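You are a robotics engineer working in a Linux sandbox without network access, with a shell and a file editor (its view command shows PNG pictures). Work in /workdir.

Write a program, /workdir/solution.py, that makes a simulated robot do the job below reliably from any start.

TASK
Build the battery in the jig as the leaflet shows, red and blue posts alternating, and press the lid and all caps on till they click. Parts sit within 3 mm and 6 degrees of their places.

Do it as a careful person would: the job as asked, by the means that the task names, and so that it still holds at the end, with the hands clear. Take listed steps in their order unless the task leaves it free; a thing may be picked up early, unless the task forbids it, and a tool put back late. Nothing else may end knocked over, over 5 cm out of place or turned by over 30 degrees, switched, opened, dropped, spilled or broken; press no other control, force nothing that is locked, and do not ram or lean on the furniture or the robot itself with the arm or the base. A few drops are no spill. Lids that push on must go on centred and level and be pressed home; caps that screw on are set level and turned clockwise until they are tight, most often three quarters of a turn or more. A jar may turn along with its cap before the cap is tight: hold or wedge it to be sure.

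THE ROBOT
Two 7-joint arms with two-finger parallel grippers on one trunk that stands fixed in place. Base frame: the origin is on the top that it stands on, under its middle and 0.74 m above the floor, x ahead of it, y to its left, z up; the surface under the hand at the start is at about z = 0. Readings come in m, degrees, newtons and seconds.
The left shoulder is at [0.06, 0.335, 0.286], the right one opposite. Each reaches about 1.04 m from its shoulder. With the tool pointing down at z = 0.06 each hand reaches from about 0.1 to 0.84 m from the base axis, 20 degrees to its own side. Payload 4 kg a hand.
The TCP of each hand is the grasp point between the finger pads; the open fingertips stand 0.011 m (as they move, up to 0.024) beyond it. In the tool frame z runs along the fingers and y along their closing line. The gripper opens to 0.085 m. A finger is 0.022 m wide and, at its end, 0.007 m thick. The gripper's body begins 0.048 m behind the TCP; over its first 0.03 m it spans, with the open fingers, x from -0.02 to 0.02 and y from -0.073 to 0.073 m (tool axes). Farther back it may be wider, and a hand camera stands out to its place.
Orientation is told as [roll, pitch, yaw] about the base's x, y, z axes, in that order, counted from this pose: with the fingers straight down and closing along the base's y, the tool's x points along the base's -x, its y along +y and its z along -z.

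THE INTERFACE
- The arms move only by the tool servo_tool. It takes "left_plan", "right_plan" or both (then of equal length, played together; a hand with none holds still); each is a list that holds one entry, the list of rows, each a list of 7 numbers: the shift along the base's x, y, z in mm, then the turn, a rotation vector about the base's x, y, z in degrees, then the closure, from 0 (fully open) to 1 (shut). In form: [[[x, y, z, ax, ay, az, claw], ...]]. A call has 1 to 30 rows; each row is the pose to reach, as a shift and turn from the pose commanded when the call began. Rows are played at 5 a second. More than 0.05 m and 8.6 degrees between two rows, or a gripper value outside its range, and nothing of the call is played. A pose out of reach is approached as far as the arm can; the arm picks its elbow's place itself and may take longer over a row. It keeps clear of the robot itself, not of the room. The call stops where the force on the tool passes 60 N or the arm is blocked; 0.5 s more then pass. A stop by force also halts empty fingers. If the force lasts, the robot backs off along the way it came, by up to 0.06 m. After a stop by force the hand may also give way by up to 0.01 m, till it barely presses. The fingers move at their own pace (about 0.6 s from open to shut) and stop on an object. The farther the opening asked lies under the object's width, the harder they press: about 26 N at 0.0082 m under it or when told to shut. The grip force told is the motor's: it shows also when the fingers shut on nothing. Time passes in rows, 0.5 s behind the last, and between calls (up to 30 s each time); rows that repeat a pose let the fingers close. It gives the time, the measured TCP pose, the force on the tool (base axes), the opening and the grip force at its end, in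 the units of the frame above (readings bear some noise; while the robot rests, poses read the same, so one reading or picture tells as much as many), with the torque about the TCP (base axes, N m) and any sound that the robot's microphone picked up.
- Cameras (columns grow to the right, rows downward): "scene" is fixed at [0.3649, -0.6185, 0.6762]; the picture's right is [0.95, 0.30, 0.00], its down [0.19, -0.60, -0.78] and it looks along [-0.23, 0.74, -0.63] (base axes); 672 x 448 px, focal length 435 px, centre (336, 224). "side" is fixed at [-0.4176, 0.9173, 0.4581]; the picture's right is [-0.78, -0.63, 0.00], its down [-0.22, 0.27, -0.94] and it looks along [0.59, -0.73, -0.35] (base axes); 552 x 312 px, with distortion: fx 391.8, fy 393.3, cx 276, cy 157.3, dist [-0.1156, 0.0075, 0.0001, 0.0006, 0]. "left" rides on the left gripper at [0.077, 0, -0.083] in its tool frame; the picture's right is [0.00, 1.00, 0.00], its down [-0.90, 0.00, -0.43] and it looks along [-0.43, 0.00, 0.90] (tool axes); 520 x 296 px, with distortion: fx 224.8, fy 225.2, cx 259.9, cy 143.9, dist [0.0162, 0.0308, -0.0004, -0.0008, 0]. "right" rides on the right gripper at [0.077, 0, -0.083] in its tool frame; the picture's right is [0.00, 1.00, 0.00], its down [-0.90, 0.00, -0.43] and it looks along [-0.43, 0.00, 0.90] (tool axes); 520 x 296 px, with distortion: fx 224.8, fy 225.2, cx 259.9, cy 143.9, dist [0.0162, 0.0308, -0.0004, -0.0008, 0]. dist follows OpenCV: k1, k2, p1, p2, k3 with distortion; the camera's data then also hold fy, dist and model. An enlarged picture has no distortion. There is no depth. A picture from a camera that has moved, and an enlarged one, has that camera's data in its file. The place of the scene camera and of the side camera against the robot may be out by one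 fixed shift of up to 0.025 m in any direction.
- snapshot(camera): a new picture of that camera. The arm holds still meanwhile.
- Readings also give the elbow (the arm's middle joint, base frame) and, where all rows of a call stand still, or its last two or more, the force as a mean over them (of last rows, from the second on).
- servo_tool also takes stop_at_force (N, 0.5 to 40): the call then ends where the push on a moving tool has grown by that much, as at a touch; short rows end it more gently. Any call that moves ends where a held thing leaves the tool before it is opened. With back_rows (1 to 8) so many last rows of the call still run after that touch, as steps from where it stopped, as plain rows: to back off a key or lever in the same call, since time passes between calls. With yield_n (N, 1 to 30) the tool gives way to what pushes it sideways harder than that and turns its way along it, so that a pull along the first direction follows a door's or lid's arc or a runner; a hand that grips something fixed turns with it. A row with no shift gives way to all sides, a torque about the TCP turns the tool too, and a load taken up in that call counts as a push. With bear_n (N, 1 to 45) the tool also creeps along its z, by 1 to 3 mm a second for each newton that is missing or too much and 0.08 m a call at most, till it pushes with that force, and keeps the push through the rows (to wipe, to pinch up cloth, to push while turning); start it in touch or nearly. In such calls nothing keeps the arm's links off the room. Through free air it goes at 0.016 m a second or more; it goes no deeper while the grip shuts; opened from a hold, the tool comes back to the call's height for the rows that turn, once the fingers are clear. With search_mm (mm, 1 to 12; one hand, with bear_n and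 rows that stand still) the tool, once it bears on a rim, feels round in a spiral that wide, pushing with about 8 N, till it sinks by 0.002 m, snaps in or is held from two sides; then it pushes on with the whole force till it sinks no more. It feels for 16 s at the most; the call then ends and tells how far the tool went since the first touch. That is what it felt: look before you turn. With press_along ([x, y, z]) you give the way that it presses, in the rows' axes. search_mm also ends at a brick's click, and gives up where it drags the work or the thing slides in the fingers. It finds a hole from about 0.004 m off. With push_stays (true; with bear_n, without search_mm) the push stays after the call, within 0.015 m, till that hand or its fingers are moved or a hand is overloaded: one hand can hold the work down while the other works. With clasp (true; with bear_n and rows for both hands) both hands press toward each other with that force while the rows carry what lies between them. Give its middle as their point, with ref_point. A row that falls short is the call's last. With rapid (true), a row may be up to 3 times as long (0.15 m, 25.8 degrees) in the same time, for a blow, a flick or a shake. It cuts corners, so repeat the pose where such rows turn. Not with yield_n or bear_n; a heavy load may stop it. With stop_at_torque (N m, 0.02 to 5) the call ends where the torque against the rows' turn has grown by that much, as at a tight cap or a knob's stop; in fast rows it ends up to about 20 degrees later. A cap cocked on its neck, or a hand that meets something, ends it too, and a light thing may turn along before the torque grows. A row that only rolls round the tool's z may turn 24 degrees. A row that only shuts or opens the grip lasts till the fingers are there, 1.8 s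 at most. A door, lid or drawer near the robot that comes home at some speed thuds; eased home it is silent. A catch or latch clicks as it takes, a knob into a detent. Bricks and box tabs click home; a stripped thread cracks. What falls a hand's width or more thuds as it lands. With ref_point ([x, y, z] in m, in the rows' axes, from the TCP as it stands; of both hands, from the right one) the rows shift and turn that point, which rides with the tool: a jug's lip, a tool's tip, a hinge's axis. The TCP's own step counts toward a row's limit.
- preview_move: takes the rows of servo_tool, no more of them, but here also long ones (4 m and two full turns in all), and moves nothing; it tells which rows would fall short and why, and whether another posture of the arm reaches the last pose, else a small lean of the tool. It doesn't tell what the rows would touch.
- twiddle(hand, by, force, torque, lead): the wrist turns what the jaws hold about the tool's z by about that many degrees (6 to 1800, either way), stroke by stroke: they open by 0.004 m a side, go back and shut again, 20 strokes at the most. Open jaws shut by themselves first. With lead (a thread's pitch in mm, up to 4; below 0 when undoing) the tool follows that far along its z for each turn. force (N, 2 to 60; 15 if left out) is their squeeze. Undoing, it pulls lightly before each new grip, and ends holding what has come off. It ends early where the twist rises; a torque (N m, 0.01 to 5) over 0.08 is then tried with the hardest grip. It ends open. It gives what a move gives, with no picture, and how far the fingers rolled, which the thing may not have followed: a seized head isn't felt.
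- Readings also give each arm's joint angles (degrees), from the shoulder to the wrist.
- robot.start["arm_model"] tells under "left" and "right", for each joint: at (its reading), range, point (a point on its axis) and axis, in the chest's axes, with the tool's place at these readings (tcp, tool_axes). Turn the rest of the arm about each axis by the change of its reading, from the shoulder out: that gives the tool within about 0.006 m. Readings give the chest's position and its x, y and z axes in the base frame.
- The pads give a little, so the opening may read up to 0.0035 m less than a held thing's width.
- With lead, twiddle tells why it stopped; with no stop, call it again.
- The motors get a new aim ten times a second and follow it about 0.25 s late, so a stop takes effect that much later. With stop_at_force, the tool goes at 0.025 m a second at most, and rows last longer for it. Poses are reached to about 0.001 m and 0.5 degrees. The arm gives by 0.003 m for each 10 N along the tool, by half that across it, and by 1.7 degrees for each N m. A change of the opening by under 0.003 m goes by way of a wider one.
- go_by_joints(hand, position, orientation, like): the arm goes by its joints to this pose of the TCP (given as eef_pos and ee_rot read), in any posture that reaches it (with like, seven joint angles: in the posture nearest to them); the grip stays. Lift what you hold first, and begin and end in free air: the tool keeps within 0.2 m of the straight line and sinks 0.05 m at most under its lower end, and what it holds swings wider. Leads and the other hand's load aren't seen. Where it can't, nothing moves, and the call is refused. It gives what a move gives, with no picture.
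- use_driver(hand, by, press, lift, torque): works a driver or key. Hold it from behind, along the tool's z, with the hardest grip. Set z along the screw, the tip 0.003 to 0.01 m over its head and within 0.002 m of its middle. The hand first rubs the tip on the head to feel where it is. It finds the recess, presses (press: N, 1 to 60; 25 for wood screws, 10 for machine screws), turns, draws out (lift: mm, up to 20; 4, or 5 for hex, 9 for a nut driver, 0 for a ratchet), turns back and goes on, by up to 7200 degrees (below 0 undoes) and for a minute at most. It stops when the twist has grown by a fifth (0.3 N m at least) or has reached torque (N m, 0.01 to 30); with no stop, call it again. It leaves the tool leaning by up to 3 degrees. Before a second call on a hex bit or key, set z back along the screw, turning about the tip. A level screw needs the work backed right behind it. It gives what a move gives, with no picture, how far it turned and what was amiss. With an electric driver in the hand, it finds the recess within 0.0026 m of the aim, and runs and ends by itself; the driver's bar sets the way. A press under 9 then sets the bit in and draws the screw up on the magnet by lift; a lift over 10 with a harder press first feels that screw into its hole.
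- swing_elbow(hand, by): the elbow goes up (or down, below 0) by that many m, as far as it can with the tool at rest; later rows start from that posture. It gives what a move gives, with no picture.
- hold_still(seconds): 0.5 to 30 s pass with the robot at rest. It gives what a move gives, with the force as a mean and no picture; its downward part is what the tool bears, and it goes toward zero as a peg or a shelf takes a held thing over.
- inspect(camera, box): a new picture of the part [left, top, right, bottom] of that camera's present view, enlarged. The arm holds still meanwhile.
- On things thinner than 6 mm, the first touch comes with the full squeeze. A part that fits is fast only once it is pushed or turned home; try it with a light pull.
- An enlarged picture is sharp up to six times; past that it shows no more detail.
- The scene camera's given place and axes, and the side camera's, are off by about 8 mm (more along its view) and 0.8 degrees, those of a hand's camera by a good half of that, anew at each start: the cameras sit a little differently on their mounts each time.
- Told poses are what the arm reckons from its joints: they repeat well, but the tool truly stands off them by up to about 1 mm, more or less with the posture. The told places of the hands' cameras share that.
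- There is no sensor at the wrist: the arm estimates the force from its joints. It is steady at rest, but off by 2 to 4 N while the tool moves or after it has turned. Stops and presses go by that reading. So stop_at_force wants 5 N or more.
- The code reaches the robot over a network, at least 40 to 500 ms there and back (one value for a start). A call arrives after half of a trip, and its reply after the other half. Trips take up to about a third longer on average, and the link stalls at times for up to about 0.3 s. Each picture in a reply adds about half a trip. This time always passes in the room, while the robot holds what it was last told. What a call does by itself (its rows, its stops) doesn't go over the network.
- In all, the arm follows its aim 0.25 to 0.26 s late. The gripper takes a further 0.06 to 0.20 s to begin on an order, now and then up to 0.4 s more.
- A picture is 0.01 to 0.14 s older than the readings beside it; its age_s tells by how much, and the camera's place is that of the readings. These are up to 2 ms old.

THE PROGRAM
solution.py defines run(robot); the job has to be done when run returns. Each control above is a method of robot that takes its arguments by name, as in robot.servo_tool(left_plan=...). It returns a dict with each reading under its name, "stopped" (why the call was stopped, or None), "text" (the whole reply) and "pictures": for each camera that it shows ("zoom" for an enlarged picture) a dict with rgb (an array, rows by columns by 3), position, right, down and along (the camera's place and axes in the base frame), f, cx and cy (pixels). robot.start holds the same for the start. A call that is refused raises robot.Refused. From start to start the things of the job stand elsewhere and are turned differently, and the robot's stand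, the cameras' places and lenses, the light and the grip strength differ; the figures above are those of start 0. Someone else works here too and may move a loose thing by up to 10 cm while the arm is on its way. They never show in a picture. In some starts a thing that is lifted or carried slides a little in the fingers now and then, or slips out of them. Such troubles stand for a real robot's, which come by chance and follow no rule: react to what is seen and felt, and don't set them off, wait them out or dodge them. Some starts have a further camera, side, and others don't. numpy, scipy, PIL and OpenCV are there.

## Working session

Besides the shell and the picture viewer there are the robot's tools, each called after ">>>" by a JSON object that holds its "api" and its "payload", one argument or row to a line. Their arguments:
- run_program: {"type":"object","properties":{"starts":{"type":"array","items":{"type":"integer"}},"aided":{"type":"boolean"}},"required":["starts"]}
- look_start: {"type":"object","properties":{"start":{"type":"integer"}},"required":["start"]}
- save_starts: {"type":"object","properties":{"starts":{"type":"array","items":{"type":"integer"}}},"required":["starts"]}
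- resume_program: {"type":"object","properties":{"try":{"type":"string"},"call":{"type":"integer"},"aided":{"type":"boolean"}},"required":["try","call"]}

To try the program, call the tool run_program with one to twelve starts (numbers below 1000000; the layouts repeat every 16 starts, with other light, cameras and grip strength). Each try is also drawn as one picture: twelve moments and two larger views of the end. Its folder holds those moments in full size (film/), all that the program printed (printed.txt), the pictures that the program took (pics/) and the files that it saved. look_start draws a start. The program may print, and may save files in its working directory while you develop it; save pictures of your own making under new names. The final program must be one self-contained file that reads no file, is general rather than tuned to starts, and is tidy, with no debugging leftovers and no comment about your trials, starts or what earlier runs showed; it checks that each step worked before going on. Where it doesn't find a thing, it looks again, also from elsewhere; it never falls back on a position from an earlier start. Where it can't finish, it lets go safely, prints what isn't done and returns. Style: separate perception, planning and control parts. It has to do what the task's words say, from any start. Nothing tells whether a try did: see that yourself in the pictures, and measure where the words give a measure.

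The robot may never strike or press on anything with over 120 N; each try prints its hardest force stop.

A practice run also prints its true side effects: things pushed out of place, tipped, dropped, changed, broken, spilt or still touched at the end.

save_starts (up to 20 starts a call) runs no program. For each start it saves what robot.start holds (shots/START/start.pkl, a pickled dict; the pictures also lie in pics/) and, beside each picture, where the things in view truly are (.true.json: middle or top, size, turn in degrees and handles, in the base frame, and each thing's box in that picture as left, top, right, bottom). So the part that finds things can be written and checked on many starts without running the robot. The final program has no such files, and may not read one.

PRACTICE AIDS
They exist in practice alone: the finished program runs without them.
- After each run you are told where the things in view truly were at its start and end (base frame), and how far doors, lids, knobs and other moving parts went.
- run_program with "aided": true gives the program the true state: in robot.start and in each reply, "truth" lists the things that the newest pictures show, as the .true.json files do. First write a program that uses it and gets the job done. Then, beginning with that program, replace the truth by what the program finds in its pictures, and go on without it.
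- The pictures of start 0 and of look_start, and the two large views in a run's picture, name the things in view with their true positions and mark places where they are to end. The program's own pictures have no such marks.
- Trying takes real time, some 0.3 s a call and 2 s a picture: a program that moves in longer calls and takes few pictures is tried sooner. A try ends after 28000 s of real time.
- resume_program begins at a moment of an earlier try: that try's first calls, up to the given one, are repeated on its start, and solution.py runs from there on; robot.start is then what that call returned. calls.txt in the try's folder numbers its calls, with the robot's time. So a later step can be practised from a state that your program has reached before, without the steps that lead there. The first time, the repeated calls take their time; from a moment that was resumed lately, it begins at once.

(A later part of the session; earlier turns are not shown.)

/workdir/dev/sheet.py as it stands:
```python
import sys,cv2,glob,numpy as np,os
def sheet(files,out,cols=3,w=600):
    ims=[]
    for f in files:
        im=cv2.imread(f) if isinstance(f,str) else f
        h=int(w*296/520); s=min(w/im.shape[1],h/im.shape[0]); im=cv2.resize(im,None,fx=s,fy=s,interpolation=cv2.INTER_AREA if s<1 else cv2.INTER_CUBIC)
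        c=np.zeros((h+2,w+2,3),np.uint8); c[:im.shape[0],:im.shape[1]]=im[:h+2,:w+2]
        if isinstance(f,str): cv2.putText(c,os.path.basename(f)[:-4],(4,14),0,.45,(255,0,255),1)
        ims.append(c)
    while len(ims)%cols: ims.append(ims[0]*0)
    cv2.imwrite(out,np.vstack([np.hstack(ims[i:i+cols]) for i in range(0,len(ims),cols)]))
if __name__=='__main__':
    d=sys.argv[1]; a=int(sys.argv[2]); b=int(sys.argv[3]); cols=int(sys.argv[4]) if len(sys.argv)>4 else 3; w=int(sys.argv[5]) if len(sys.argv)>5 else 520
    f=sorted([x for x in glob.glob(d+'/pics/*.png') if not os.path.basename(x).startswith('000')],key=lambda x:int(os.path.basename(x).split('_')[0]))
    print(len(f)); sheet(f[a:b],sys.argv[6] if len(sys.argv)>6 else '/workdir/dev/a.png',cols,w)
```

```bash
cd /workdir && cat src/f_job.py
```

```text
# ======================================================================================================
# The job
# ======================================================================================================

class Hopeless(Exception):
    """The job cannot be carried on."""


class Scout:
    """Finds the things on the bench with the hands' cameras."""

    CLOSE = 0.035
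    ARCS = (0.34, 0.42, 0.28, 0.5)

    def __init__(self, pilot, bench):
        self.pilot, self.bench = pilot, bench
        self.missing = []

    def sweep(self, radius):
        """Wide views from an arc round each arm's base."""
        views = []
        for arm in self.pilot.arms:
            roll = -120 * np.sign(arm.posture[5])
            tools = arm.chain.hovering(np.arange(-84, 109, 24) * arm.chain.outward, radius, Pilot.HIGH, 25, roll)
            for tool in tools[self.pilot.space(arm).clearance(tools, OPEN_HAND, 0.02) > 0.01]:
                if self.pilot.reach_viewpoint(arm, tool):
                    views.append(self.pilot.look(arm))
        return views

    def study(self, targets):
        """Takes enlarged views of each target from several sides."""
        pilot, failures = self.pilot, 0
        while failures < 4 and (wanting := [target for target in targets if len(target.views) < target.wanted]):
            offers = []
            for arm in pilot.arms:
                boxes = np.concatenate([self.bench.boxes(), pilot.other(arm).body()])
                value, tool, shown = best_viewpoint(pilot.space(arm), arm.camera, wanting, boxes)
                offers.append((value * (1 if arm is pilot.busy else 0.3), arm, tool, shown))
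            value, arm, tool, shown = max(offers, key=lambda offer: offer[0])
            if not shown:
                return
            if pilot.reach_viewpoint(arm, tool):
                for target in shown:
                    target.views.append(pilot.look(arm, target.point, target.radius))
            else:
                failures += 1

    def calibrate(self, case, views):
        """Finds where the case is and, from that, how the cameras are turned. Tells whether all views agree."""
        for reach in (8 * MM, 3 * MM):
            pose = level(case.pose[:3, 3] * [1, 1, 0], heading(case.pose))
            found = fit(CASE.shape, pose, views, np.concatenate([MAST, placed(pose, JIG)]), reach, ON_BENCH,
                        cameras=[arm.camera for arm in self.pilot.arms])
            case.pose = found.pose
        return found.support > 0.6

    def get_bearings(self):
        """Sweeps till the cameras are set right and agree on the case. Gives the case and the views."""
        views = []
        for radius in self.ARCS:
            views += self.sweep(radius)
            if all([set_up_camera([view for view in views if view.camera is arm.camera], arm.width)
                    for arm in self.pilot.arms]):
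                case = Thing(CASE, find_case(views).pose)
                if self.calibrate(case, views):
                    return self.bench.add(CASE, case.pose), views
        raise Hopeless('the case is not to be seen')

    def survey(self):
        """Finds the fixtures and the parts."""
        bench, (case, views) = self.bench, self.get_bearings()
        self.add_marked(views)
        self.add_trays(views)
        rims = [Target(apply(case.pose, [0, 0, 0.08]), 0.1, camera=arm.camera) for arm in self.pilot.arms]
        spots = self.new_spots(views, [])
        targets = [Target(spot.point, self.CLOSE) for spot in spots]
        self.study(targets + rims)
        views += [view for target in rims for view in target.views]
        self.calibrate(case, views)
        case.pose = label_to_front(case.pose, views, MAST)
        for part in bench.loose(GROUP, LID):
            part.pose = settled(part.kind, fit(part.kind.shape, part.pose, views, bench.screens(part), 5 * MM).pose)
        self.add_rack()
        self.add_small(spots, targets)
        self.collect(views, spots)

    def add_marked(self, views):
        bench = self.bench
        for kind in filter(bench.lacks, (LEAFLET, GROUP, LID)):
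            for found in find_marked(kind, views, bench.in_sight(), bench.boxes()):
                if bench.lacks(kind):
                    bench.add(kind, settled(kind, found.pose))

    def add_trays(self, views):
        for kind in (LINK_TRAY, CAP_TRAY):
            found = best_fit(kind.shape, Overhead(views).places(kind.shape), views, self.bench.boxes(), 6 * MM,
                             freedom=ON_BENCH)
            if found.support > 0.6:
                self.bench.add(kind, found.pose)

    def add_rack(self):
        """The rack is under the groups that stand upright above the bench."""
        for group in self.bench.all(GROUP):
            if group.pose[2, 3] > 2 * MM and angle_between(group.pose[:3, 2], UP) < 10:
                slot = self.bench.add(RACK_SLOT, level(group.pose[:3, 3] * [1, 1, 0], heading(group.pose)))
                group.pose = slot.pose @ shift(z=RACK_FLOOR * MM)

    def new_spots(self, views, examined):
        """The likeliest spots for the lacking small parts."""
        bench, spots = self.bench, []
        for tint in ('yellow', 'red', 'blue'):
            if lacking := sum(kind.count - len(bench.all(kind)) for kind in SMALL_PARTS if tint in kind.marks):
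                rated = [(spot.votes - 5 * away, spot) for spot in find_spots(views, tint, bench.in_sight(), 0.9)
                         if (away := min(norm(thing.middle - spot.point) for thing in bench.things)) < 0.5
                         and all(other.tint != tint or norm(other.point - spot.point) > 0.012 for other in examined)]
                spots += [spot for _, spot in sorted(rated, key=lambda pair: -pair[0])[:lacking]]
        return spots

    def add_small(self, spots, targets):
        bench = self.bench
        for spot, target in zip(spots, targets):
            kinds = [kind for kind in SMALL_PARTS if spot.tint in kind.marks]
            kind, found = find_small(kinds, spot, target.views, bench.in_sight(), bench.boxes())
            if found.support > 0.6 and bench.lacks(kind):
                bench.add(kind, settled(kind, found.pose))

    def collect(self, views, examined=()):
        """Adds the lacking parts that show in some wide views."""
        self.add_marked(views)
        for _ in range(3):
            spots = self.new_spots(views, examined)
            targets = [Target(spot.point, self.CLOSE) for spot in spots]
            self.study(targets)
            self.add_small(spots, targets)
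            examined = [*examined, *spots]

    def forget(self, part):
        self.bench.things.remove(part)
        self.missing.append(part)

    def look_for(self, part):
        """Looks round the place where a part was lost, and at that very place."""
        bench, kind, point = self.bench, part.kind, part.middle
        low, high = bounds(bench.boxes())
        under = ((low < point) & (high > point))[:, :2].all(1) & (high[:, 2] < 0.14)
        target = Target(np.r_[point[:2], high[under, 2].max(initial=0)], 0.15)
        self.study([target])
        self.collect(target.views)
        if bench.lacks(kind) and target.views:
            found = fit(kind.shape, part.pose, target.views, bench.boxes(), 5 * MM, backdrop=bench.backdrop(kind))
            if found.support > 0.75:
                bench.add(kind, settled(kind, found.pose))

    def search(self, kind):
        """Looks for the parts that were lost, and all over the bench while none of this kind is known."""
        while self.missing:
            self.look_for(self.missing.pop())
        for radius in np.roll(self.ARCS, -1):
            if not self.bench.loose(kind):
                self.collect(self.sweep(radius))
        if not self.bench.loose(kind):
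            raise Hopeless(f'no {kind.name} is to be seen')

    def refit(self, arm, thing, likely, freedom, about=None, possible=()):
        """A thing's pose in one picture from where the hand is, if it shows near a likely or a possible one."""
        shape, bench = thing.kind.shape, self.bench
        view = self.pilot.look(arm, thing.middle, shape.radius + 0.012)
        for poses, needed in ((likely, 0.6), (possible, 0.68)):
            if len(poses):
                found = best_fit(shape, poses, [view], bench.screens(thing), 5 * MM, freedom=freedom, about=about,
                                 backdrop=bench.backdrop(thing.kind, thing))
                if found.support > needed:
                    return without_spin(found.pose, thing.pose) if thing.kind.round else found.pose
        return None

    def check(self, arm, part, *other_poses):
        """Makes sure that a part lies before the hand about as believed."""
        x, y = np.mgrid[-8:9:4, -8:9:4].reshape(2, -1) * MM
        pose = self.refit(arm, part, [part.pose, *other_poses], spread(6, 6, 0.3, 0.3, 0.3, 10),
                          possible=shift(x, y) @ part.pose)
        if pose is None:
            raise Lost(part, 'is not where it was')
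        part.pose = settled(part.kind, pose)

    def check_hold(self, arm):
        """Finds how the part lies in the fingers; it may have slid or turned between them."""
        part, pinch = arm.load, arm.tool @ shift(z=fingertip(arm.width) - 4 * MM)
        x, z, swung, twisted = np.c_[np.mgrid[-8:9:4, -8:9:4, -60:61:10, 0:1].reshape(4, -1),
                                     np.mgrid[-4:5:4, -4:5:4, -10:11:10, -18:19:6].reshape(4, -1)]
        slid = pinch @ shift(x * MM, 0, z * MM) @ turn('y', swung) @ inverse(pinch) @ part.pose @ turn('z', twisted)
        pose = self.refit(arm, part, [part.pose], spread(2, 1, 2, 1.5, 8, 1.5), pinch, slid)
        if pose is not None:
            part.pose, arm.hold = pose, inverse(arm.tool) @ pose
        return pose is not None

    def check_base(self, arm, base):
        """Tells the motion by which the case or the lid seems off its believed pose, as this arm now stands."""
        pose = self.refit(arm, base, [base.pose], spread(3, 3, 0.5, 0.05, 0.05, 2))
        return np.eye(4) if pose is None else pose @ inverse(base.pose)


class Fitter:
    """Brings a part to one seat."""

    STEPS = 30
    EASY, AWKWARD = 8.0, 16.0

    def __init__(self, pilot, scout, bench, seat):
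        self.pilot, self.scout, self.bench, self.seat = pilot, scout, bench, seat
        self.kind, self.place = seat.kind, bench.place_of(seat)
        self.detours = None
        self.clicks, self.silences, self.doubts = pilot.clicks, 0, 0

    def fill(self):
        if not any(self.attempt(self.advance) for _ in range(self.STEPS)):
            raise Hopeless(f'the {self.seat.name} does not go in')

    def secure(self):
        """Presses the seat's part again, and fills the seat anew if that has gone."""
        self.attempt(self.press, self.nearest(self.bench.all(self.kind)))
        if self.bench.lacks(self.kind):
            self.fill()

    def attempt(self, step, *arguments):
        try:
            return step(*arguments)
        except (Trouble, self.pilot.robot.Refused) as trouble:
            print(f'{self.seat.name}: {trouble}')
            self.detours = None
            if isinstance(trouble, Lost):
                self.scout.forget(trouble.part)

    def nearest(self, parts):
        return min(parts, key=lambda part: distance(part.pose, self.place))

    def advance(self):
        """Takes the next step towards filling the seat, by how things now stand. Tells whether it is filled."""
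        for arm in self.pilot.arms:
            if arm.load:
                return self.deliver(arm)
        self.scout.search(self.kind)
        part = self.nearest(self.bench.loose(self.kind))
        sideways, height, turned = part.offset(self.place)
        part.fitted = sideways < 3 * MM and height < 3 * MM and turned < 7
        if self.kind.press and sideways < 6 * MM and height < self.kind.rise - 4 * MM and turned < 15:
            part.fitted = self.pilot.clicks > self.clicks or part.fitted and self.silences > 6
            self.silences += 1
            if not part.fitted and self.silences % 3:
                return self.press(part)
        return part.fitted or self.fetch()

    def ways(self, detours, *without):
        """The ways straight to the seat, or also those by a new grip on the bench."""
        spaces = self.pilot.spaces(*without)
        if not detours:
            return Ways(self.kind, [self.place], spaces)
        if not self.detours:
            self.detours = Ways(self.kind, [self.place, *resting_poses(self.kind, self.bench, spaces)], spaces)
        return self.detours

    def fetch(self):
        """Picks up a part that lies loose on the battery, or else the one that is easiest to bring to the seat."""
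        parts = self.bench.loose(self.kind)
        astray = [part for part in parts if self.bench.on_battery(part)]
        for detours, step, good in ((False, 15, self.EASY), (True, 15, self.AWKWARD), (True, 5, np.inf)):
            ways = self.ways(detours, *astray)
            move = min((best_move(self.pilot.spaces(part), part, grips_for(self.kind, step), ways.onward)
                        for part in astray or parts), key=lambda move: move.cost)
            if move.cost < good:
                return self.take(self.pilot.arms[move.arm], move.part, move.tool, move.width)
        return self.drag((astray or parts)[0])

    def drag(self, part):
        """Slides a part out of a corner where the fingers cannot close on it."""
        move, slide = best_drag(self.pilot.spaces(part), part)
        if move.cost == np.inf:
            raise Hopeless(f'no hand gets at a {self.kind.name}')
        arm = self.pilot.arms[move.arm]
        arm.opening = 0.0
        with self.pilot.visit(arm, move.tool, move.tool @ BACK):
            arm.feel(move.tool, then_down=0.012)
            pressing = moved(arm.tool, -3 * MM * UP)
            arm.feel(pressing, moved(pressing, slide), force=20.0)
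        arm.feel(arm.tool @ BACK)
        raise Lost(part, 'has been slid out of a corner')

    def take(self, arm, part, tool, width):
        grip, space = inverse(part.pose) @ tool, self.pilot.space(arm, part)
        arm.opening = wide = width + 2 * finger_spare(space, tool, width)
        with self.pilot.visit(arm, tool, tool @ BACK):
            self.scout.check(arm, part)
            planned, tool = tool, part.pose @ grip
            if distance(planned, tool) > 6 * MM or turn_between(planned, tool) > 8:
                return
            arm.feel(tool @ shift(z=-0.025), tool)
            if distance(arm.tool, tool) > 2.5 * MM:
                raise Trouble('the fingers met something on their way to the part')
            arm.set_fingers(0.0)
            if abs((found := arm.width) - width) > 3.5 * MM:
                arm.set_fingers(wide)
                raise Lost(part, 'has gone') if found < 3 * MM else Trouble('the fingers did not close as planned')
            arm.load, arm.hold = part, inverse(arm.tool) @ part.pose
            if arm.feel(moved(tool, free_lift(space, tool, arm.hand(), part) * UP), force=20.0):
                arm.let_go(wide)
                raise Trouble('the part does not come up')
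        self.clicks, self.doubts = self.pilot.clicks, 0

    def deliver(self, arm):
        """Takes the held part to the seat, or to the bench for a new grip."""
        for detours, good in ((False, self.EASY), (True, np.inf)):
            offers = self.ways(detours).places(self.pilot.space(arm), arm.hold, arm.width)
            cost, k, tool = min(offers[self.doubts >= 3:], default=(np.inf, 0, None))
            if cost < good and self.doubts < 6:
                return self.put(arm, tool, None if k else self.bench.all(self.seat.base)[0])
        raise Lost(self.pilot.set_aside(arm), 'was held badly and has been set down')

    def put(self, arm, tool, base):
        """Sets the held part into the seat on its base, or on the bench if no base is given."""
        part, goal = arm.load, tool @ arm.hold
        with self.pilot.visit(arm, tool, moved(tool, (self.kind.rise + HOVER) * UP)):
            self.doubts += 1
            if not self.scout.check_hold(arm) and base:
                raise Trouble('the part does not show in the fingers as it should')
            seeming = self.scout.check_base(arm, base) if base else np.eye(4)
            planned, tool = tool, seeming @ goal @ inverse(arm.hold)
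            if distance(planned, tool) > 8 * MM or turn_between(planned, tool) > 8:
                return
            self.lower(arm, tool, base)
            if base and self.kind.press and self.pilot.clicks <= self.clicks:
                arm.feel(force=self.kind.press, then_down=0.02)
            spare = finger_spare(self.pilot.space(arm), arm.tool, arm.width)
            arm.let_go(arm.width + 2 * np.clip(spare, 2.5 * MM, 4.5 * MM))
        part.pose = settled(self.kind, moved(seeming @ goal, (part.pose[2, 3] - goal[2, 3]) * UP))
        arm.glide(arm.tool @ BACK)
        self.scout.check(arm, part, seeming @ goal)
        part.pose = inverse(seeming) @ part.pose

    def lower(self, arm, tool, base):
        """Lowers the held part till it bears, and makes sure that it has entered its seat."""
        rise = self.kind.rise
        if not arm.feel(moved(tool, (rise + HOVER / 2) * UP), moved(tool, rise * UP)):
            arm.feel(moved(tool, (rise - 2 * MM) * UP), moved(tool, 3 * MM * UP), then_down=0.012)
        if base and arm.tool[2, 3] - tool[2, 3] > 8 * MM:
            arm.feel_round(10.0)
        if arm.tool[2, 3] - tool[2, 3] > 8 * MM:
            raise Trouble('the part came down on something')

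    def press(self, part):
        """Presses a part home with the shut fingertips."""
        move = best_press(self.pilot.spaces(part), part)
        if move.cost == np.inf:
            raise Trouble('no hand can press the part')
        arm = self.pilot.arms[move.arm]
        arm.opening = 0.0
        with self.pilot.visit(arm, move.tool, move.tool @ BACK):
            arm.feel(move.tool, force=self.kind.press + 8, then_down=0.026)
            part.pose = moved(part.pose, (arm.tool[2, 3] - move.tool[2, 3] + MM) * UP)
        arm.glide(move.tool @ BACK)
        self.scout.check(arm, part, self.place)


def run(robot):
    bench = Bench()
    pilot = Pilot(robot, bench)
    scout = Scout(pilot, bench)
    to_do = leaflet_steps()
    pressed = [seat for seat in to_do if seat.kind.press]
    try:
        pilot.get_ready()
        scout.survey()
        while to_do:
            Fitter(pilot, scout, bench, to_do[0]).fill()
            to_do.pop(0)
        for seat in pressed:
            if pilot.clicks < len(pressed):
                Fitter(pilot, scout, bench, seat).secure()
        if pilot.clicks < len(pressed):
            print(f'All parts are in place, but {len(pressed) - pilot.clicks} of the lid and caps gave no click.')
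        else:
            print('The battery is built.')
    except (Hopeless, Trouble, robot.Refused) as reason:
        print(f'Stopped: {reason}. Not done: {", ".join(seat.name for seat in to_do) or "the last pressing"}.')
    pilot.withdraw()
```

```bash
cd /workdir && cat dev/off.py dev/wrap.py dev/lg.sh dev/sub.py; ls runs | tail -12
```

```text
# offline helpers on top of the final modules
import sys,os,pickle,time,glob,json
sys.path.insert(0,'/workdir/dev')
for _f in sorted(glob.glob('/workdir/src/*.py')): exec(compile(open(_f).read(),_f,'exec'))
from sheet import sheet
np.set_printoptions(precision=4,suppress=True,linewidth=170)
NONE=np.zeros((0,5,4))
def old_views(run):
    ps=pickle.load(open(f'/workdir/runs/{run}/pics.pkl','rb')); cams={}; out=[]
    for p in ps:
        if p['cam'] not in('left','right'): continue
        tool=p['tool'] if 'tool' in p else frame(p['read'][p['cam']+'_eef_pos'],Rotation.from_euler('xyz',p['read'][p['cam']+'_ee_rot'],degrees=True).as_matrix()@np.diag([-1.,1,-1]))
        w=p['read'][p['cam']+'_grip_width'] if 'read' in p else .085
        c=cams.setdefault(p['cam'],Camera(p,tool)); v=View(p,c,tool,placed(tool,hand_boxes(w,0.)[:6])); v.tag=p['tag']; v.tool=tool; v.width=w; out.append(v)
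    return out,cams
def overlay(v,items,scale=2,boxes=NONE):
    im=cv2.resize(v.rgb[...,::-1],None,fx=scale,fy=scale,interpolation=cv2.INTER_CUBIC)
    for sh,T in items:
        P,O,m=match_edges(sh,T,v,boxes,.6*MM); px=v.pixel_size(T[:3,3])
        for p,k in zip(v.project(P),m):
            cv2.circle(im,tuple(np.round(((p+.5)*scale-.5)*8).astype(int)),9,(255,255,0) if abs(k)<max(.3*MM,1.2*px) else (255,0,255),-1,cv2.LINE_AA,3)
    return im
def records(run):
    out=[]
    with open(f'/workdir/runs/{run}/rec.pkl','rb') as f:
        while True:
            try: out.append(pickle.load(f))
            except Exception: return out
def decode(r): return dict(r,pictures={k:dict(p,rgb=cv2.imdecode(p['rgb'],1)) for k,p in r['pictures'].items()})
class Replay:
    class Refused(Exception): pass
    def __init__(s,run): s.rec=records(run); s.start=decode(s.rec[0][2]); s.i=0
    def __getattr__(s,name):
        def call(**kw):
            s.i+=1; n,k,r=s.rec[s.i]; assert n==name,(s.i,n,name)
            if 'refused' in r: raise s.Refused(r['refused'])
            return decode(r)
        return call
def rec_views(run):
    """all views of a run, with the logged mounts"""
    rp=Replay(run); bench=Bench(); pilot=Pilot(rp,bench); vs=[]
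    for i,(n,kw,r) in enumerate(rp.rec):
        if 'left_eef_pos' in r:
            for a in pilot.arms: a.read(r)
        if n=='inspect':
            a=pilot.arms[kw['camera']=='right']
            v=View(decode(r)['pictures']['zoom'],a.camera,a.tool,np.concatenate([a.body(len(FINGERS)),pilot.other(a).body()])); v.n=i; v.tool=a.tool; v.width=a.width; v.wide=kw['box'][2]-kw['box'][0]>=519; vs.append(v)
    for l in open(f'/workdir/runs/{run}/log.txt'):
        if ' calibrate [' in l:
            for a,m in zip(pilot.arms,eval(l[l.index('['):l.rindex(']')+1].replace('array','np.array'))): a.camera.mount=m*1e-3
    return vs,pilot,bench
def _p(T): return f"[{T[0,3]*1e3:.1f} {T[1,3]*1e3:.1f} {T[2,3]*1e3:.1f} yaw {heading(T):.2f} tilt {angle_between(T[:3,2],UP):.1f}]"
def calibrated(run):
    """views of an old survey run, calibrated (cached)"""
    vs,pilot,bench=rec_views(run); cams=[a.camera for a in pilot.arms]; fn=f'/workdir/runs/{run}/cal.pkl'
    for c in cams: balance_colours([v for v in vs if v.wide and v.camera is c][:9])
    if not os.path.exists(fn):
        W=[v for v in vs if v.wide]
        for c in cams: c.mount=np.zeros(6); mount_by_fingers([v for v in W if v.camera is c],W[0].width)
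        f=find_case(W)
        for reach in (0.008,0.003): f=fit(CASE.shape,level(f.pose[:3,3]*[1,1,0],heading(f.pose)),vs,np.concatenate([MAST,placed(f.pose,CASE.boxes[-5:])]),reach,ON_BENCH,cameras=cams)
        pickle.dump((f.pose,[c.mount for c in cams]),open(fn,'wb'))
    pose,ms=pickle.load(open(fn,'rb'))
    for c,m in zip(cams,ms): c.mount=m
    bench.add(CASE,pose); return vs,pilot,bench
def tri(obs):
    A=np.zeros((3,3));b=np.zeros(3)
    for v,uv in obs:
        d=v.rays(np.array([uv],float))[0];M=np.eye(3)-np.outer(d,d);A+=M;b+=M@v.eye
    X=np.linalg.solve(A,b); return X,[round(float(norm(v.project(X)-uv)),1) for v,uv in obs]
KINDS={k.name:k for k in [CASE,RACK_SLOT,LINK_TRAY,CAP_TRAY,LEAFLET]+PARTS}
def loaded(run,fixed=('case','rack','link tray','cap tray','leaflet','lid','plate group')):
    import re
    vs,pilot,bench=rec_views(run)
    for a in pilot.arms: balance_colours([v for v in vs if v.wide and v.camera is a.camera][:9])
    for a in re.findall(r' add (.*?) \[(\S+) (\S+) (\S+) yaw (\S+) tilt (\S+)\]',open(f'/workdir/runs/{run}/log.txt').read()):
        if a[0] in fixed: bench.add(KINDS[a[0]],level(np.array(a[1:4],float)*1e-3,float(a[4])))
    if run.startswith('012'):
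        fn=f'/workdir/runs/{run}/cal.pkl'; case=bench.all(CASE)[0]
        if not os.path.exists(fn):
            R=records(run)
            for a in pilot.arms: mount_by_fingers([v for v in vs if v.wide and v.camera is a.camera][:9],vs[0].width)
            Scout(pilot,bench).calibrate(case,[v for v in vs if R[v.n][1]['box'][2]-R[v.n][1]['box'][0]>190]); print(_p(case.pose))
            pickle.dump((case.pose,[a.camera.mount for a in pilot.arms]),open(fn,'wb'))
        case.pose,ms=pickle.load(open(fn,'rb'))
        for a,m in zip(pilot.arms,ms): a.camera.mount=m
    return {v.n:v for v in vs},pilot,bench
def crop(im,v,point,r=130,scale=2):
    c=np.clip(v.project(point)*scale,[r*1.75,r],np.array(im.shape[1::-1])-[r*1.75,r]).astype(int); w=int(r*1.75)
    im=im[c[1]-r:c[1]+r,c[0]-w:c[0]+w].copy(); cv2.putText(im,str(v.n),(4,20),0,.7,(255,0,255),2); return im
def pickles(run,name):
    out=[]
    with open(f'/workdir/runs/{run}/{name}.pkl','rb') as f:
        while True:
            try: out.append(pickle.load(f))
            except Exception: return out
def state_at(run,n):
    """pilot, bench and seat as they stood at the last checkpoint up to call n"""
    st=[s for s in pickles(run,'states') if s['n']<=n][-1]; rp=Replay(run); b=Bench(); pilot=Pilot(rp,b)
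    b.things=[Thing(KINDS[t[0]],*t[1:]) for t in st['things']]; b.haunts=st.get('haunts') or [t[1][:3,3] for t in pickles(run,'states')[0]['things'] if t[0]!='leaflet']
    r=[r for _,_,r in rp.rec[:st['n']+1] if 'left_eef_pos' in r][-1]
    for a,(cam,sh,a.opening,k,a.hold,a.shunned) in zip(pilot.arms,st['arms']):
        vars(a.camera).update(cam); a.load=None if k is None else b.things[k]; a.read(r)
    return pilot,b,[s for s in leaflet_steps() if s.name==st['seat']][0]
def refits(run):
    V,pilot,_=loaded(run)
    for n,i,held,things,a,k,r in pickles(run,'fits'):
        b=Bench(); b.things=[Thing(KINDS[t[0]],*t[1:]) for t in things]; yield V[n],b,b.things[i],held,a,k,r
def marks(v,b,th,pose,tag=''):
    P,_,m=match_edges(th.kind.shape,pose,v,b.screens(th),.6*MM,b.backdrop(th.kind,th)); im=v.rgb[...,::-1].copy()
    for p,k in zip(v.project(P),m): cv2.circle(im,tuple(np.round(p).astype(int)),1,(255,255,0) if abs(k)<max(.55*MM,1.2*v.pixel_size(th.middle)) else (255,0,255),-1)
    cv2.putText(im,f'{tag} {v.n}',(4,20),0,.6,(255,0,255),2); return im
# ---------------- development wrapper (not part of the final file)
import os, sys, pickle, time, traceback
np.set_printoptions(precision=4, suppress=True, linewidth=190)
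_S = dict(t=0.0, n=0, pics=0, truth={})
def _p(T): 
    return f"[{T[0,3]*1e3:.1f} {T[1,3]*1e3:.1f} {T[2,3]*1e3:.1f} yaw {heading(T):.1f} tilt {angle_between(T[:3,2],UP):.1f}]"
def log(*a): print(f"{_S['t']:.0f}s #{_S['n']}", *a, file=_S.get('log', sys.stdout))
class _Rec:
    def __init__(s, robot):
        s.r = robot; s.start = robot.start; s.Refused = robot.Refused; s.f = open('rec.pkl', 'wb'); s.put('start', {}, robot.start)
    def put(s, name, kw, r):
        r = dict(r); r['pictures'] = {k: dict(p, rgb=cv2.imencode('.png', p['rgb'])[1]) for k, p in r.get('pictures', {}).items()}
        pickle.dump((name, kw, r), s.f); s.f.flush()
    def __getattr__(s, name):
        def call(**kw):
            _S['n'] += 1
            try: r = getattr(s.r, name)(**kw)
            except s.Refused as e:
                log('REFUSED', name, e); s.put(name, kw, {'refused': str(e)}); raise
            s.put(name, kw, r); _S['t'] = r.get('time', _S['t'])
            extra = [l for l in r['text'].split('\n') if not l.startswith(('left_', 'right_', 'chest', 'time', 'left joints', 'right joints'))]
            if name == 'servo_tool' and extra:
                side = 'left' if 'left_plan' in kw else 'right'
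                log('  reply', r[side + '_eef_pos'], 'F', r[side + '_ft_force'], 'w', r[side + '_grip_width'], ' | '.join(extra)[:230])
            elif name in ('swing_elbow', 'go_by_joints'): log('  ' + name, kw['hand'], r[kw['hand'] + '_joint angles'])
            return r
        return call
def _spy(owner, name, show):
    old = owner[name] if isinstance(owner, dict) else getattr(owner, name)
    def new(*a, **k):
        t = time.process_time(); r = old(*a, **k); m = show(r, *a, **k)
        if m: log(name, m, f'cpu {time.process_time()-t:.1f}' if time.process_time() - t > .5 else '')
        return r
    owner.__setitem__(name, new) if isinstance(owner, dict) else setattr(owner, name, new)
_G = globals()
_spy(Bench, 'add', lambda r, *a: f'{r.kind.name} {_p(r.pose)}')
_spy(Pilot, 'go', lambda r, s, arm, goal: f'{arm.side} {_p(arm.tool)} q {np.round(arm.joints).astype(int)}')
_spy(_G, 'find_case', lambda r, *a: f'{_p(r.pose)} {r.support:.2f}')
_spy(Scout, 'calibrate', lambda r, s, c, v: str([(a.camera.mount * 1e3).round(2) for a in s.pilot.arms]))
_spy(_G, 'find_marked', lambda r, k, *a: f'{k.name} {[round(float(f.support), 2) for f in r]}')
_spy(_G, 'find_small', lambda r, k, spot, views, *a: f'{spot.tint} {np.rint(spot.point * 1e3)} views {[v.n for v in views]} ' + (f'{r[0].name} {_p(r[1].pose)} {r[1].support:.2f}' if r[0] else 'none'))
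def _tag(v, *a): v.n = _S['n']
_spy(Pilot, 'look', _tag)
_spy(Trouble, '__init__', lambda r, s, m: 'TROUBLE ' + m)
def _truth(s, arm, thing):
    if 'truth' not in s.pilot.robot.start or thing.kind is CASE: return ''
    T = s.pilot.robot.snapshot(camera=arm.side).get('truth') or []
    T = [t for t in T if t['name'].split()[-1] == thing.kind.name.split()[-1]]
    if not T: return ' no truth'
    t = min(T, key=lambda t: norm(t['centre'] - thing.middle))
    return f" err {((thing.middle - t['centre']) * 1e3).round(1)} true tilt {t['tilt']} yaw {t['yaw']}"
_refit = Scout.refit
def _refit2(s, arm, thing, *a, **k):
    old = thing.pose; r = _refit(s, arm, thing, *a, **k); new = old if r is None else r; d = step_of(inverse(arm.tool) @ new @ inverse(old) @ arm.tool)
    log('  refit', 'held' if thing is arm.load else '', thing.kind.name, f"sup {_S['sup']:.2f}", 'NONE' if r is None else _p(new), 'moved', ((new - old)[:3, 3] * 1e3).round(1), np.degrees(d[3:]).round(1), _truth(s, arm, Thing(thing.kind, new)))
    with open('fits.pkl', 'ab') as f: pickle.dump((_S['view'], s.bench.things.index(thing), thing is arm.load, [(t.kind.name, t.pose, t.fitted) for t in s.bench.things], a, k, r), f)
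    return r
Scout.refit = _refit2
_spy(Pilot, 'look', lambda v, *a: _S.update(view=v.n))
_spy(_G, 'best_fit', lambda r, *a, **k: _S.update(sup=r.support))
def _before(owner, name, show):
    old = getattr(owner, name)
    def new(*a, **k):
        m = show(*a, **k)
        if m: log(name, m)
        return old(*a, **k)
    setattr(owner, name, new)
_before(Fitter, 'take', lambda s, arm, part, tool, w: f'{arm.side} {part.kind.name} {_p(part.pose)} w {w*1e3:.0f} lean {angle_between(tool[:3,2],-UP):.0f} in tool {((inverse(tool) @ part.pose)[:3,3]*1e3).round(1)}')
_before(Fitter, 'put', lambda s, arm, tool, base: f'{arm.side} {"seat" if base else "bench"} {_p(tool @ arm.hold)} lean {angle_between(tool[:3,2],-UP):.0f}')
_spy(Fitter, 'lower', lambda r, s, arm, tool, base: f'off {((arm.tool - tool)[:3, 3] * 1e3).round(1)}')
_spy(Arm, 'set_fingers', lambda r, arm, o: f'{o*1e3:.1f} -> {arm.width*1e3:.1f} F {arm.force}')
def _save(s):
    seat = s.seat
    st = dict(things=[(t.kind.name, t.pose, t.fitted) for t in s.bench.things], seat=seat.name, seen=[(t.kind.name, t.pose) for t in s.scout.missing], clicks=s.pilot.clicks, haunts=s.bench.haunts,
              arms=[(vars(a.camera), a.chain.shoulder, a.opening, s.bench.things.index(a.load) if a.load else None, a.hold, a.shunned) for a in s.pilot.arms], tools=[a.tool for a in s.pilot.arms], n=_S['n'])
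    with open('states.pkl', 'ab') as f: pickle.dump(st, f)
    return seat.name
_before(Fitter, 'advance', _save)
_spy(Fitter, 'fill', lambda r, s: f'DONE {s.seat.name} clicks {s.pilot.clicks}')
_before(Fitter, 'press', lambda s, part: _p(part.pose))
def _resume(robot):
    """when resumed at a checkpoint of an earlier try, take over its state"""
    import glob
    pos = np.array([robot.start[s + '_eef_pos'] for s in ('left', 'right')]); best = None
    for fn in sorted(glob.glob('/workdir/runs/*/states.pkl')):
        with open(fn, 'rb') as f:
            while True:
                try: st = pickle.load(f)
                except Exception: break
                e = np.abs(pos - [t[:3, 3] for t in st['tools']]).max()
                if fn.split('_start')[-1].split('/')[0].split('_')[0] == os.getcwd().split('_start')[-1].split('_')[0] and (best is None or e < best[0] - 1e-5): best = (e, st, fn)
    e, st, fn = best; _S['n'] = st['n']; log('resumed', fn, e)
    first = pickle.load(open(fn.replace('states', 'rec'), 'rb'))[2]
    for k in ('arm_model',): robot.start.setdefault(k, first[k])
    robot.start['pictures'] = {s: dict(rgb=np.zeros((9, 9, 3)), position=[0, 0, 0], right=[1, 0, 0], down=[0, 1, 0], along=[0, 0, 1], f=1, cx=1, cy=1) for s in ('left', 'right')}
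    kinds = {k.name: k for k in [CASE, RACK_SLOT, LINK_TRAY, CAP_TRAY, LEAFLET] + PARTS}
    def survey(s):
        s.bench.things[:] = [Thing(kinds[n], *r) for n, *r in st['things']]; s.missing = [Thing(kinds[n], p) for n, p in st['seen']]; s.pilot.arms[0].clicks = st['clicks']; s.bench.haunts = st.get('haunts') or [t[1][:3, 3] for t in pickle.load(open(fn, 'rb'))['things'] if t[0] != 'leaflet']
        for a, (cam, sh, a.opening, k, a.hold, a.shunned) in zip(s.pilot.arms, st['arms']):
            vars(a.camera).update(cam); a.load = None if k is None else s.bench.things[k]
        log('calibrate', str([(a.camera.mount * 1e3).round(2) for a in s.pilot.arms]))
    Scout.survey = survey; Pilot.get_ready = lambda s: None
    steps = leaflet_steps(); _G['leaflet_steps'] = lambda: steps[[s.name for s in steps].index(st['seat']):]
_run = run
def run(robot):
    _S['log'] = open('log.txt', 'w', buffering=1)
    try:
        if robot.start.get('time', 1) > 0: _resume(robot)
        _run(_Rec(robot))
    except BaseException: log(traceback.format_exc()); raise
    log('END cpu', round(time.process_time()))
#!/bin/bash
# lg.sh RUN FROM_PATTERN TO_PATTERN [max lines]
grep -v " go \|swing_elbow\| advance " /workdir/runs/$1/log.txt | awk "/$2/{p=1} p{print} p&&/$3/{exit}" | sed 's/stopped in row \([0-9]*\) ([a-z]* hand): the force on the tool changed.*/TOUCH\1/; s/  */ /g; s/\[ /[/g; s/__init__ //' | cut -c1-${W:-200} | head -${4:-40}
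def sub(f,a,b,n=1):
    f={'a':'a_geometry','b':'b_models','c':'c_perception','d':'d_planning','e':'e_control','f':'f_job'}.get(f,f)
    f=f if '/' in f else f'/workdir/src/{f}.py'
    s=open(f).read(); assert a in s,(f,a); assert n==0 or s.count(a)==1,('many',a); open(f,'w').write(s.replace(a,b))
019_start18
019_start21
019_start26
020_start17
021_start19
021_start20
021_start23
021_start24
021_start25
021_start27
021_start28
021_start30
```

```bash
cd /workdir && cat runs/021_start24/printed.txt | tail -20; tail -30 runs/021_start24/log.txt | cut -c1-200; ls runs/021_start24
```

```text
vent cap of cell 2: a vent cap has gone
Stopped: no vent cap is to be seen. Not done: vent cap of cell 6, red terminal cap, blue terminal cap.
1313s #628 go right [112.5 -826.9 359.8 yaw 36.0 tilt 155.0] q [-84  40  30  47 -35 116 136] 
1316s #631   swing_elbow right [-111.8, 38.8, 19.3, 47.4, -30.1, 113.2, 133.3]
1316s #631 go right [-94.1 -805.2 359.7 yaw 12.0 tilt 155.1] q [-112   39   19   47  -30  113  133] 
1326s #635   swing_elbow left [73.1, 19.2, -37.4, 83.0, 25.3, 102.9, -146.1]
1326s #635 go left [95.6 -7.7 360.5 yaw 36.1 tilt 154.9] q [  73   19  -37   83   25  103 -146] 
1328s #637 go left [230.2 35.6 359.6 yaw 59.8 tilt 155.3] q [  56   17  -27   84   23  101 -142] 
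1330s #639 go left [334.6 130.7 359.5 yaw 84.0 tilt 154.6] q [  40   16  -16   84   21  100 -140] 
1332s #641 go left [392.9 259.1 360.3 yaw 108.2 tilt 155.3] q [  22   16   -7   84   18   99 -137] 
1334s #643 go left [393.2 400.6 360.1 yaw 132.0 tilt 154.9] q [   7   15    5   84   17   98 -134] 
1336s #645 go left [334.4 530.0 360.0 yaw 155.9 tilt 155.2] q [  -9   15   16   85   14   97 -131] 
1338s #647 go left [230.7 624.2 359.8 yaw 180.0 tilt 154.9] q [ -26   16   24   85   13   97 -129] 
1341s #650   swing_elbow left [-42.1, 16.4, 35.8, 85.3, 10.8, 96.1, -126.2]
1341s #650 go left [95.6 667.6 360.0 yaw -156.0 tilt 154.9] q [ -42   16   36   85   11   96 -126] 
1345s #653   swing_elbow left [-72.6, 15.9, 27.3, 84.6, 12.1, 97.0, -128.3]
1345s #653 go left [-45.0 653.8 360.5 yaw -131.8 tilt 155.1] q [ -73   16   27   85   12   97 -128] 
1355s #657   swing_elbow right [43.7, 18.3, -34.3, 83.5, -9.9, 96.0, 126.0]
1355s #657 go right [95.0 8.0 359.6 yaw -156.2 tilt 155.1] q [ 44  18 -34  84 -10  96 126] 
1357s #659 go right [230.6 -36.0 360.3 yaw 179.9 tilt 154.9] q [ 26  17 -26  83 -12  97 129] 
1359s #661 go right [335.0 -130.1 360.4 yaw 156.2 tilt 155.0] q [ 10  16 -14  84 -15  98 133] 
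1361s #663 go right [392.7 -259.0 359.6 yaw 132.2 tilt 154.9] q [ -6  16  -4  84 -17  98 135] 
1363s #665 go right [392.9 -400.5 360.1 yaw 107.8 tilt 155.0] q [-23  15   6  84 -18  99 137] 
1365s #667 go right [334.8 -530.2 359.8 yaw 83.6 tilt 154.9] q [-40  15  16  85 -20 100 140] 
1367s #669 go right [229.7 -624.1 359.9 yaw 60.6 tilt 155.2] q [-55  16  28  85 -22 101 144] 
1370s #672   swing_elbow right [-71.8, 16.6, 38.0, 85.2, -24.0, 102.3, 145.5]
1370s #672 go right [96.2 -667.9 360.4 yaw 35.8 tilt 155.3] q [-72  17  38  85 -24 102 146] 
1374s #675   swing_elbow right [-98.2, 17.0, 35.2, 84.7, -23.8, 102.6, 145.4]
1374s #675 go right [-45.2 -654.0 359.8 yaw 12.2 tilt 154.7] q [-98  17  35  85 -24 103 145] 
1378s #677 go right [291.2 -727.4 349.7 yaw 75.8 tilt 179.6] q [-53  20  11  74  -4  86 139] 
1381s #678 go left [290.4 728.4 349.9 yaw -164.3 tilt 179.9] q [ -54   20   10   74   -3   86 -133] 
1381s #678 END cpu 168
calls.txt
film
film.png
fits.pkl
log.txt
pics
printed.txt
rec.pkl
solution.py
states.pkl
```

```bash
cd /workdir && W=175 bash dev/lg.sh 021_start24 "TROUBLE" "XXXX" 30; grep -n "find_small\| add " runs/021_start24/log.txt | cut -c1-170 | tail -40; ls runs/021_start24/film
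```

```text
986s #434 TROUBLE a vent cap has gone 
1002s #442 find_small yellow [194. 266. 12.] views [] none 
1002s #442 take right vent cap [263.0 33.5 17.7 yaw -1.1 tilt 0.0] w 18 lean 0 in tool [0. 0. 25.2]
1007s #444 refit vent cap sup 1.00 [262.7 33.3 17.7 yaw -1.1 tilt 0.0] moved [-0.3 -0.2 0. ] [0. -0. 0.] 
1012s #446 set_fingers 0.0 -> 17.6 F [-0.9, 0.9, 0.3] 
1014s #447 put right seat [206.4 237.9 116.8 yaw -119.9 tilt 0.0] lean 0
1020s #449 refit held vent cap sup 0.98 [208.2 238.9 150.4 yaw -119.4 tilt 0.5] moved [1.1 1.2 0.3] [-0. 0.5 0. ] 
1020s #450 refit lid sup 0.98 [200.9 200.2 76.6 yaw 0.2 tilt 0.0] moved [0.4 -0.8 -0.4] [0. 0. -0.1] 
1024s #452 reply [0.2066, 0.237, 0.1452] F [-0.7, -0.1, -1.0] w 0.0176 TOUCH7
1024s #452 lower off [0.6 1.2 3.9] 
1028s #453 reply [0.2063, 0.2371, 0.1406] F [-0.3, 0.7, 0.5] w 0.0176 TOUCH13
1029s #454 reply [0.2065, 0.236, 0.1409] F [1.6, -0.2, -0.6] w 0.0269 heard: snap
1029s #454 set_fingers 26.6 -> 26.9 F [1.6, -0.2, -0.6] 
1030s #456 refit vent cap sup 0.96 [207.3 236.5 116.8 yaw -119.8 tilt 0.1] moved [0.5 -0.6 1.5] [-0. 0.1 0. ] 
1030s #456 fill DONE vent cap of cell 2 clicks 3 cpu 7.9
1030s #456 take right vent cap [3.6 115.8 11.0 yaw -138.1 tilt 0.0] w 18 lean 0 in tool [0. 0. 25.2]
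1036s #458 refit vent cap sup 1.00 [3.9 116.0 11.1 yaw -138.1 tilt 0.0] moved [0.3 0.1 0.1] [0. 0. -0.] 
1041s #460 set_fingers 0.0 -> 17.9 F [0.3, 1.8, 1.9] 
1043s #461 put right seat [206.5 213.3 116.8 yaw -164.9 tilt 0.0] lean 0
1047s #463 refit held vent cap sup 0.93 [207.2 214.0 151.3 yaw -164.7 tilt 0.7] moved [0.4 0.7 0.7] [0.4 0.4 0. ] 
1047s #464 refit lid sup 0.96 [200.7 200.5 76.6 yaw 0.1 tilt 0.0] moved [0.2 -0.5 -0.4] [0. 0. 0.1] 
1052s #466 reply [0.206, 0.2127, 0.1438] F [0.6, -0.9, 0.2] w 0.0179 TOUCH7
1052s #466 lower off [0.2 0.8 3.6] 
1055s #467 reply [0.2063, 0.2132, 0.1407] F [0.1, -0.7, 0.3] w 0.0179 heard: snap | TOUCH13
1056s #468 set_fingers 26.9 -> 26.9 F [0.3, 0.5, -0.1] 
1058s #470 refit vent cap sup 0.88 [206.9 211.9 116.9 yaw -164.9 tilt 0.1] moved [0.2 -0.8 0.3] [0. 0.1 0. ] 
1058s #470 fill DONE vent cap of cell 3 clicks 4 cpu 2.3
1058s #470 take right vent cap [224.1 -65.6 11.0 yaw -51.7 tilt 0.0] w 18 lean 0 in tool [-0. -0. 25.2]
1062s #472 refit vent cap sup 1.00 [224.8 -64.4 11.2 yaw -51.7 tilt 0.1] moved [0.7 1.2 0.2] [-0. 0. -0.] 
1067s #474 set_fingers 0.0 -> 17.9 F [-0.1, 0.2, -1.4] 
38:64s #49 add plate group [170.6 562.7 3.8 yaw -0.2 tilt 0.0] 
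39:64s #49 add plate group [170.7 465.7 3.4 yaw -0.1 tilt 0.0] 
40:64s #49 add plate group [170.8 514.0 3.4 yaw -0.1 tilt 0.0] 
41:64s #49 add plate group [170.6 610.9 3.3 yaw -0.4 tilt 0.0] 
43:64s #49 add lid [374.4 -213.2 0.0 yaw 99.8 tilt 0.0] 
44:64s #49 add link tray [180.5 24.1 -0.8 yaw -0.1 tilt 0.0] 
45:64s #49 add cap tray [120.1 -140.1 0.0 yaw -0.3 tilt 0.0] 
69:183s #121 add rack [170.4 370.5 0.0 yaw 0.2 tilt 0.0] 
70:183s #121 add rack [170.4 417.9 0.0 yaw 0.0 tilt 0.0] 
71:183s #121 add rack [169.9 562.3 0.0 yaw -0.1 tilt 0.0] 
72:183s #121 add rack [170.1 465.7 0.0 yaw -0.1 tilt 0.0] 
73:183s #121 add rack [170.2 513.8 0.0 yaw -0.1 tilt 0.0] 
74:183s #121 add rack [169.9 610.9 0.0 yaw -0.4 tilt 0.0] 
75:183s #121 find_small yellow [ 154. -253.   14.] views [64, 76, 82] cell link [154.0 -254.2 6.3 yaw -80.4 tilt 9.2] 0.95 cpu 2.1
76:183s #121 add cell link [154.0 -254.2 8.3 yaw -80.4 tilt 9.2] 
77:183s #121 find_small yellow [225. -67.  18.] views [53, 65, 77] vent cap [224.1 -65.6 11.5 yaw -51.7 tilt 0.8] 0.96 cpu 1.9
78:183s #121 add vent cap [224.1 -65.6 11.0 yaw -51.7 tilt 0.0] 
79:183s #121 find_small yellow [ 58. 193.  13.] views [54, 66, 88] vent cap [57.7 193.5 12.2 yaw -141.5 tilt 0.2] 0.98 cpu 2.1
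80:183s #121 add vent cap [57.7 193.5 11.0 yaw -141.5 tilt 0.0] 
81:183s #121 find_small yellow [308. 201.   1.] views [67, 89, 97] cell link [307.6 202.0 3.1 yaw 93.0 tilt 179.5] 0.99 cpu 2.1
82:183s #121 add cell link [307.6 202.0 5.0 yaw 93.0 tilt 180.0] 
83:183s #121 find_small yellow [  5. 168.  13.] views [55, 94, 101] vent cap [5.3 169.7 11.6 yaw -89.4 tilt 1.2] 0.99 cpu 1.8
84:183s #121 add vent cap [5.3 169.7 11.0 yaw -89.4 tilt 0.0] 
85:183s #121 find_small yellow [264.  32.  22.] views [56, 68, 90] vent cap [263.0 33.5 17.7 yaw -1.1 tilt 0.2] 0.92 cpu 1.6
86:183s #121 add vent cap [263.0 33.5 17.7 yaw -1.1 tilt 0.0] 
87:183s #121 find_small yellow [  25. -201.   11.] views [69, 98, 105] cell link [21.7 -202.1 2.9 yaw 26.9 tilt 0.4] 0.99 cpu 1.5
88:183s #121 add cell link [21.7 -202.1 5.0 yaw 26.9 tilt 0.0] 
89:183s #121 find_small yellow [353. -61.   7.] views [57, 78, 91] cell link [353.5 -59.1 2.5 yaw -25.4 tilt 0.7] 1.00 cpu 1.6
90:183s #121 add cell link [353.5 -59.1 5.0 yaw -25.4 tilt 0.0] 
91:183s #121 find_small yellow [  4. 115.  13.] views [58, 70, 95] vent cap [3.6 115.8 10.9 yaw -138.1 tilt 0.2] 0.95 cpu 1.7
92:183s #121 add vent cap [3.6 115.8 11.0 yaw -138.1 tilt 0.0] 
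93:183s #121 find_small yellow [103. -34.  19.] views [59, 71, 83] vent cap [102.5 -33.0 12.1 yaw -171.8 tilt 1.3] 0.98 cpu 1.7
94:183s #121 add vent cap [102.5 -33.0 11.0 yaw -171.8 tilt 0.0] 
95:183s #121 find_small yellow [   5. -148.    7.] views [72, 84, 99] cell link [3.1 -147.6 3.1 yaw 143.1 tilt 179.5] 0.99 cpu 2.0
96:183s #121 add cell link [3.1 -147.6 5.0 yaw 143.1 tilt 180.0] 
97:183s #121 find_small red [288. -89.  10.] views [60, 73, 79] red terminal cap [288.3 -87.9 7.7 yaw -65.1 tilt 0.3] 0.98 cpu 0.9
98:183s #121 add red terminal cap [288.3 -87.9 8.5 yaw -65.1 tilt 0.0] 
99:183s #121 find_small blue [ 199. -274.   13.] views [61, 80, 85] blue terminal cap [199.2 -274.1 7.8 yaw -120.2 tilt 0.4] 1.00 cpu 1.0
100:183s #121 add blue terminal cap [199.2 -274.1 8.5 yaw -120.2 tilt 0.0] 
450:1002s #442 find_small yellow [194. 266.  12.] views [] none 
00_0s.png
01_36s.png
02_103s.png
03_132s.png
04_216s.png
05_328s.png
06_468s.png
07_648s.png
08_902s.png
09_1055s.png
10_1235s.png
11_1381s.png
```

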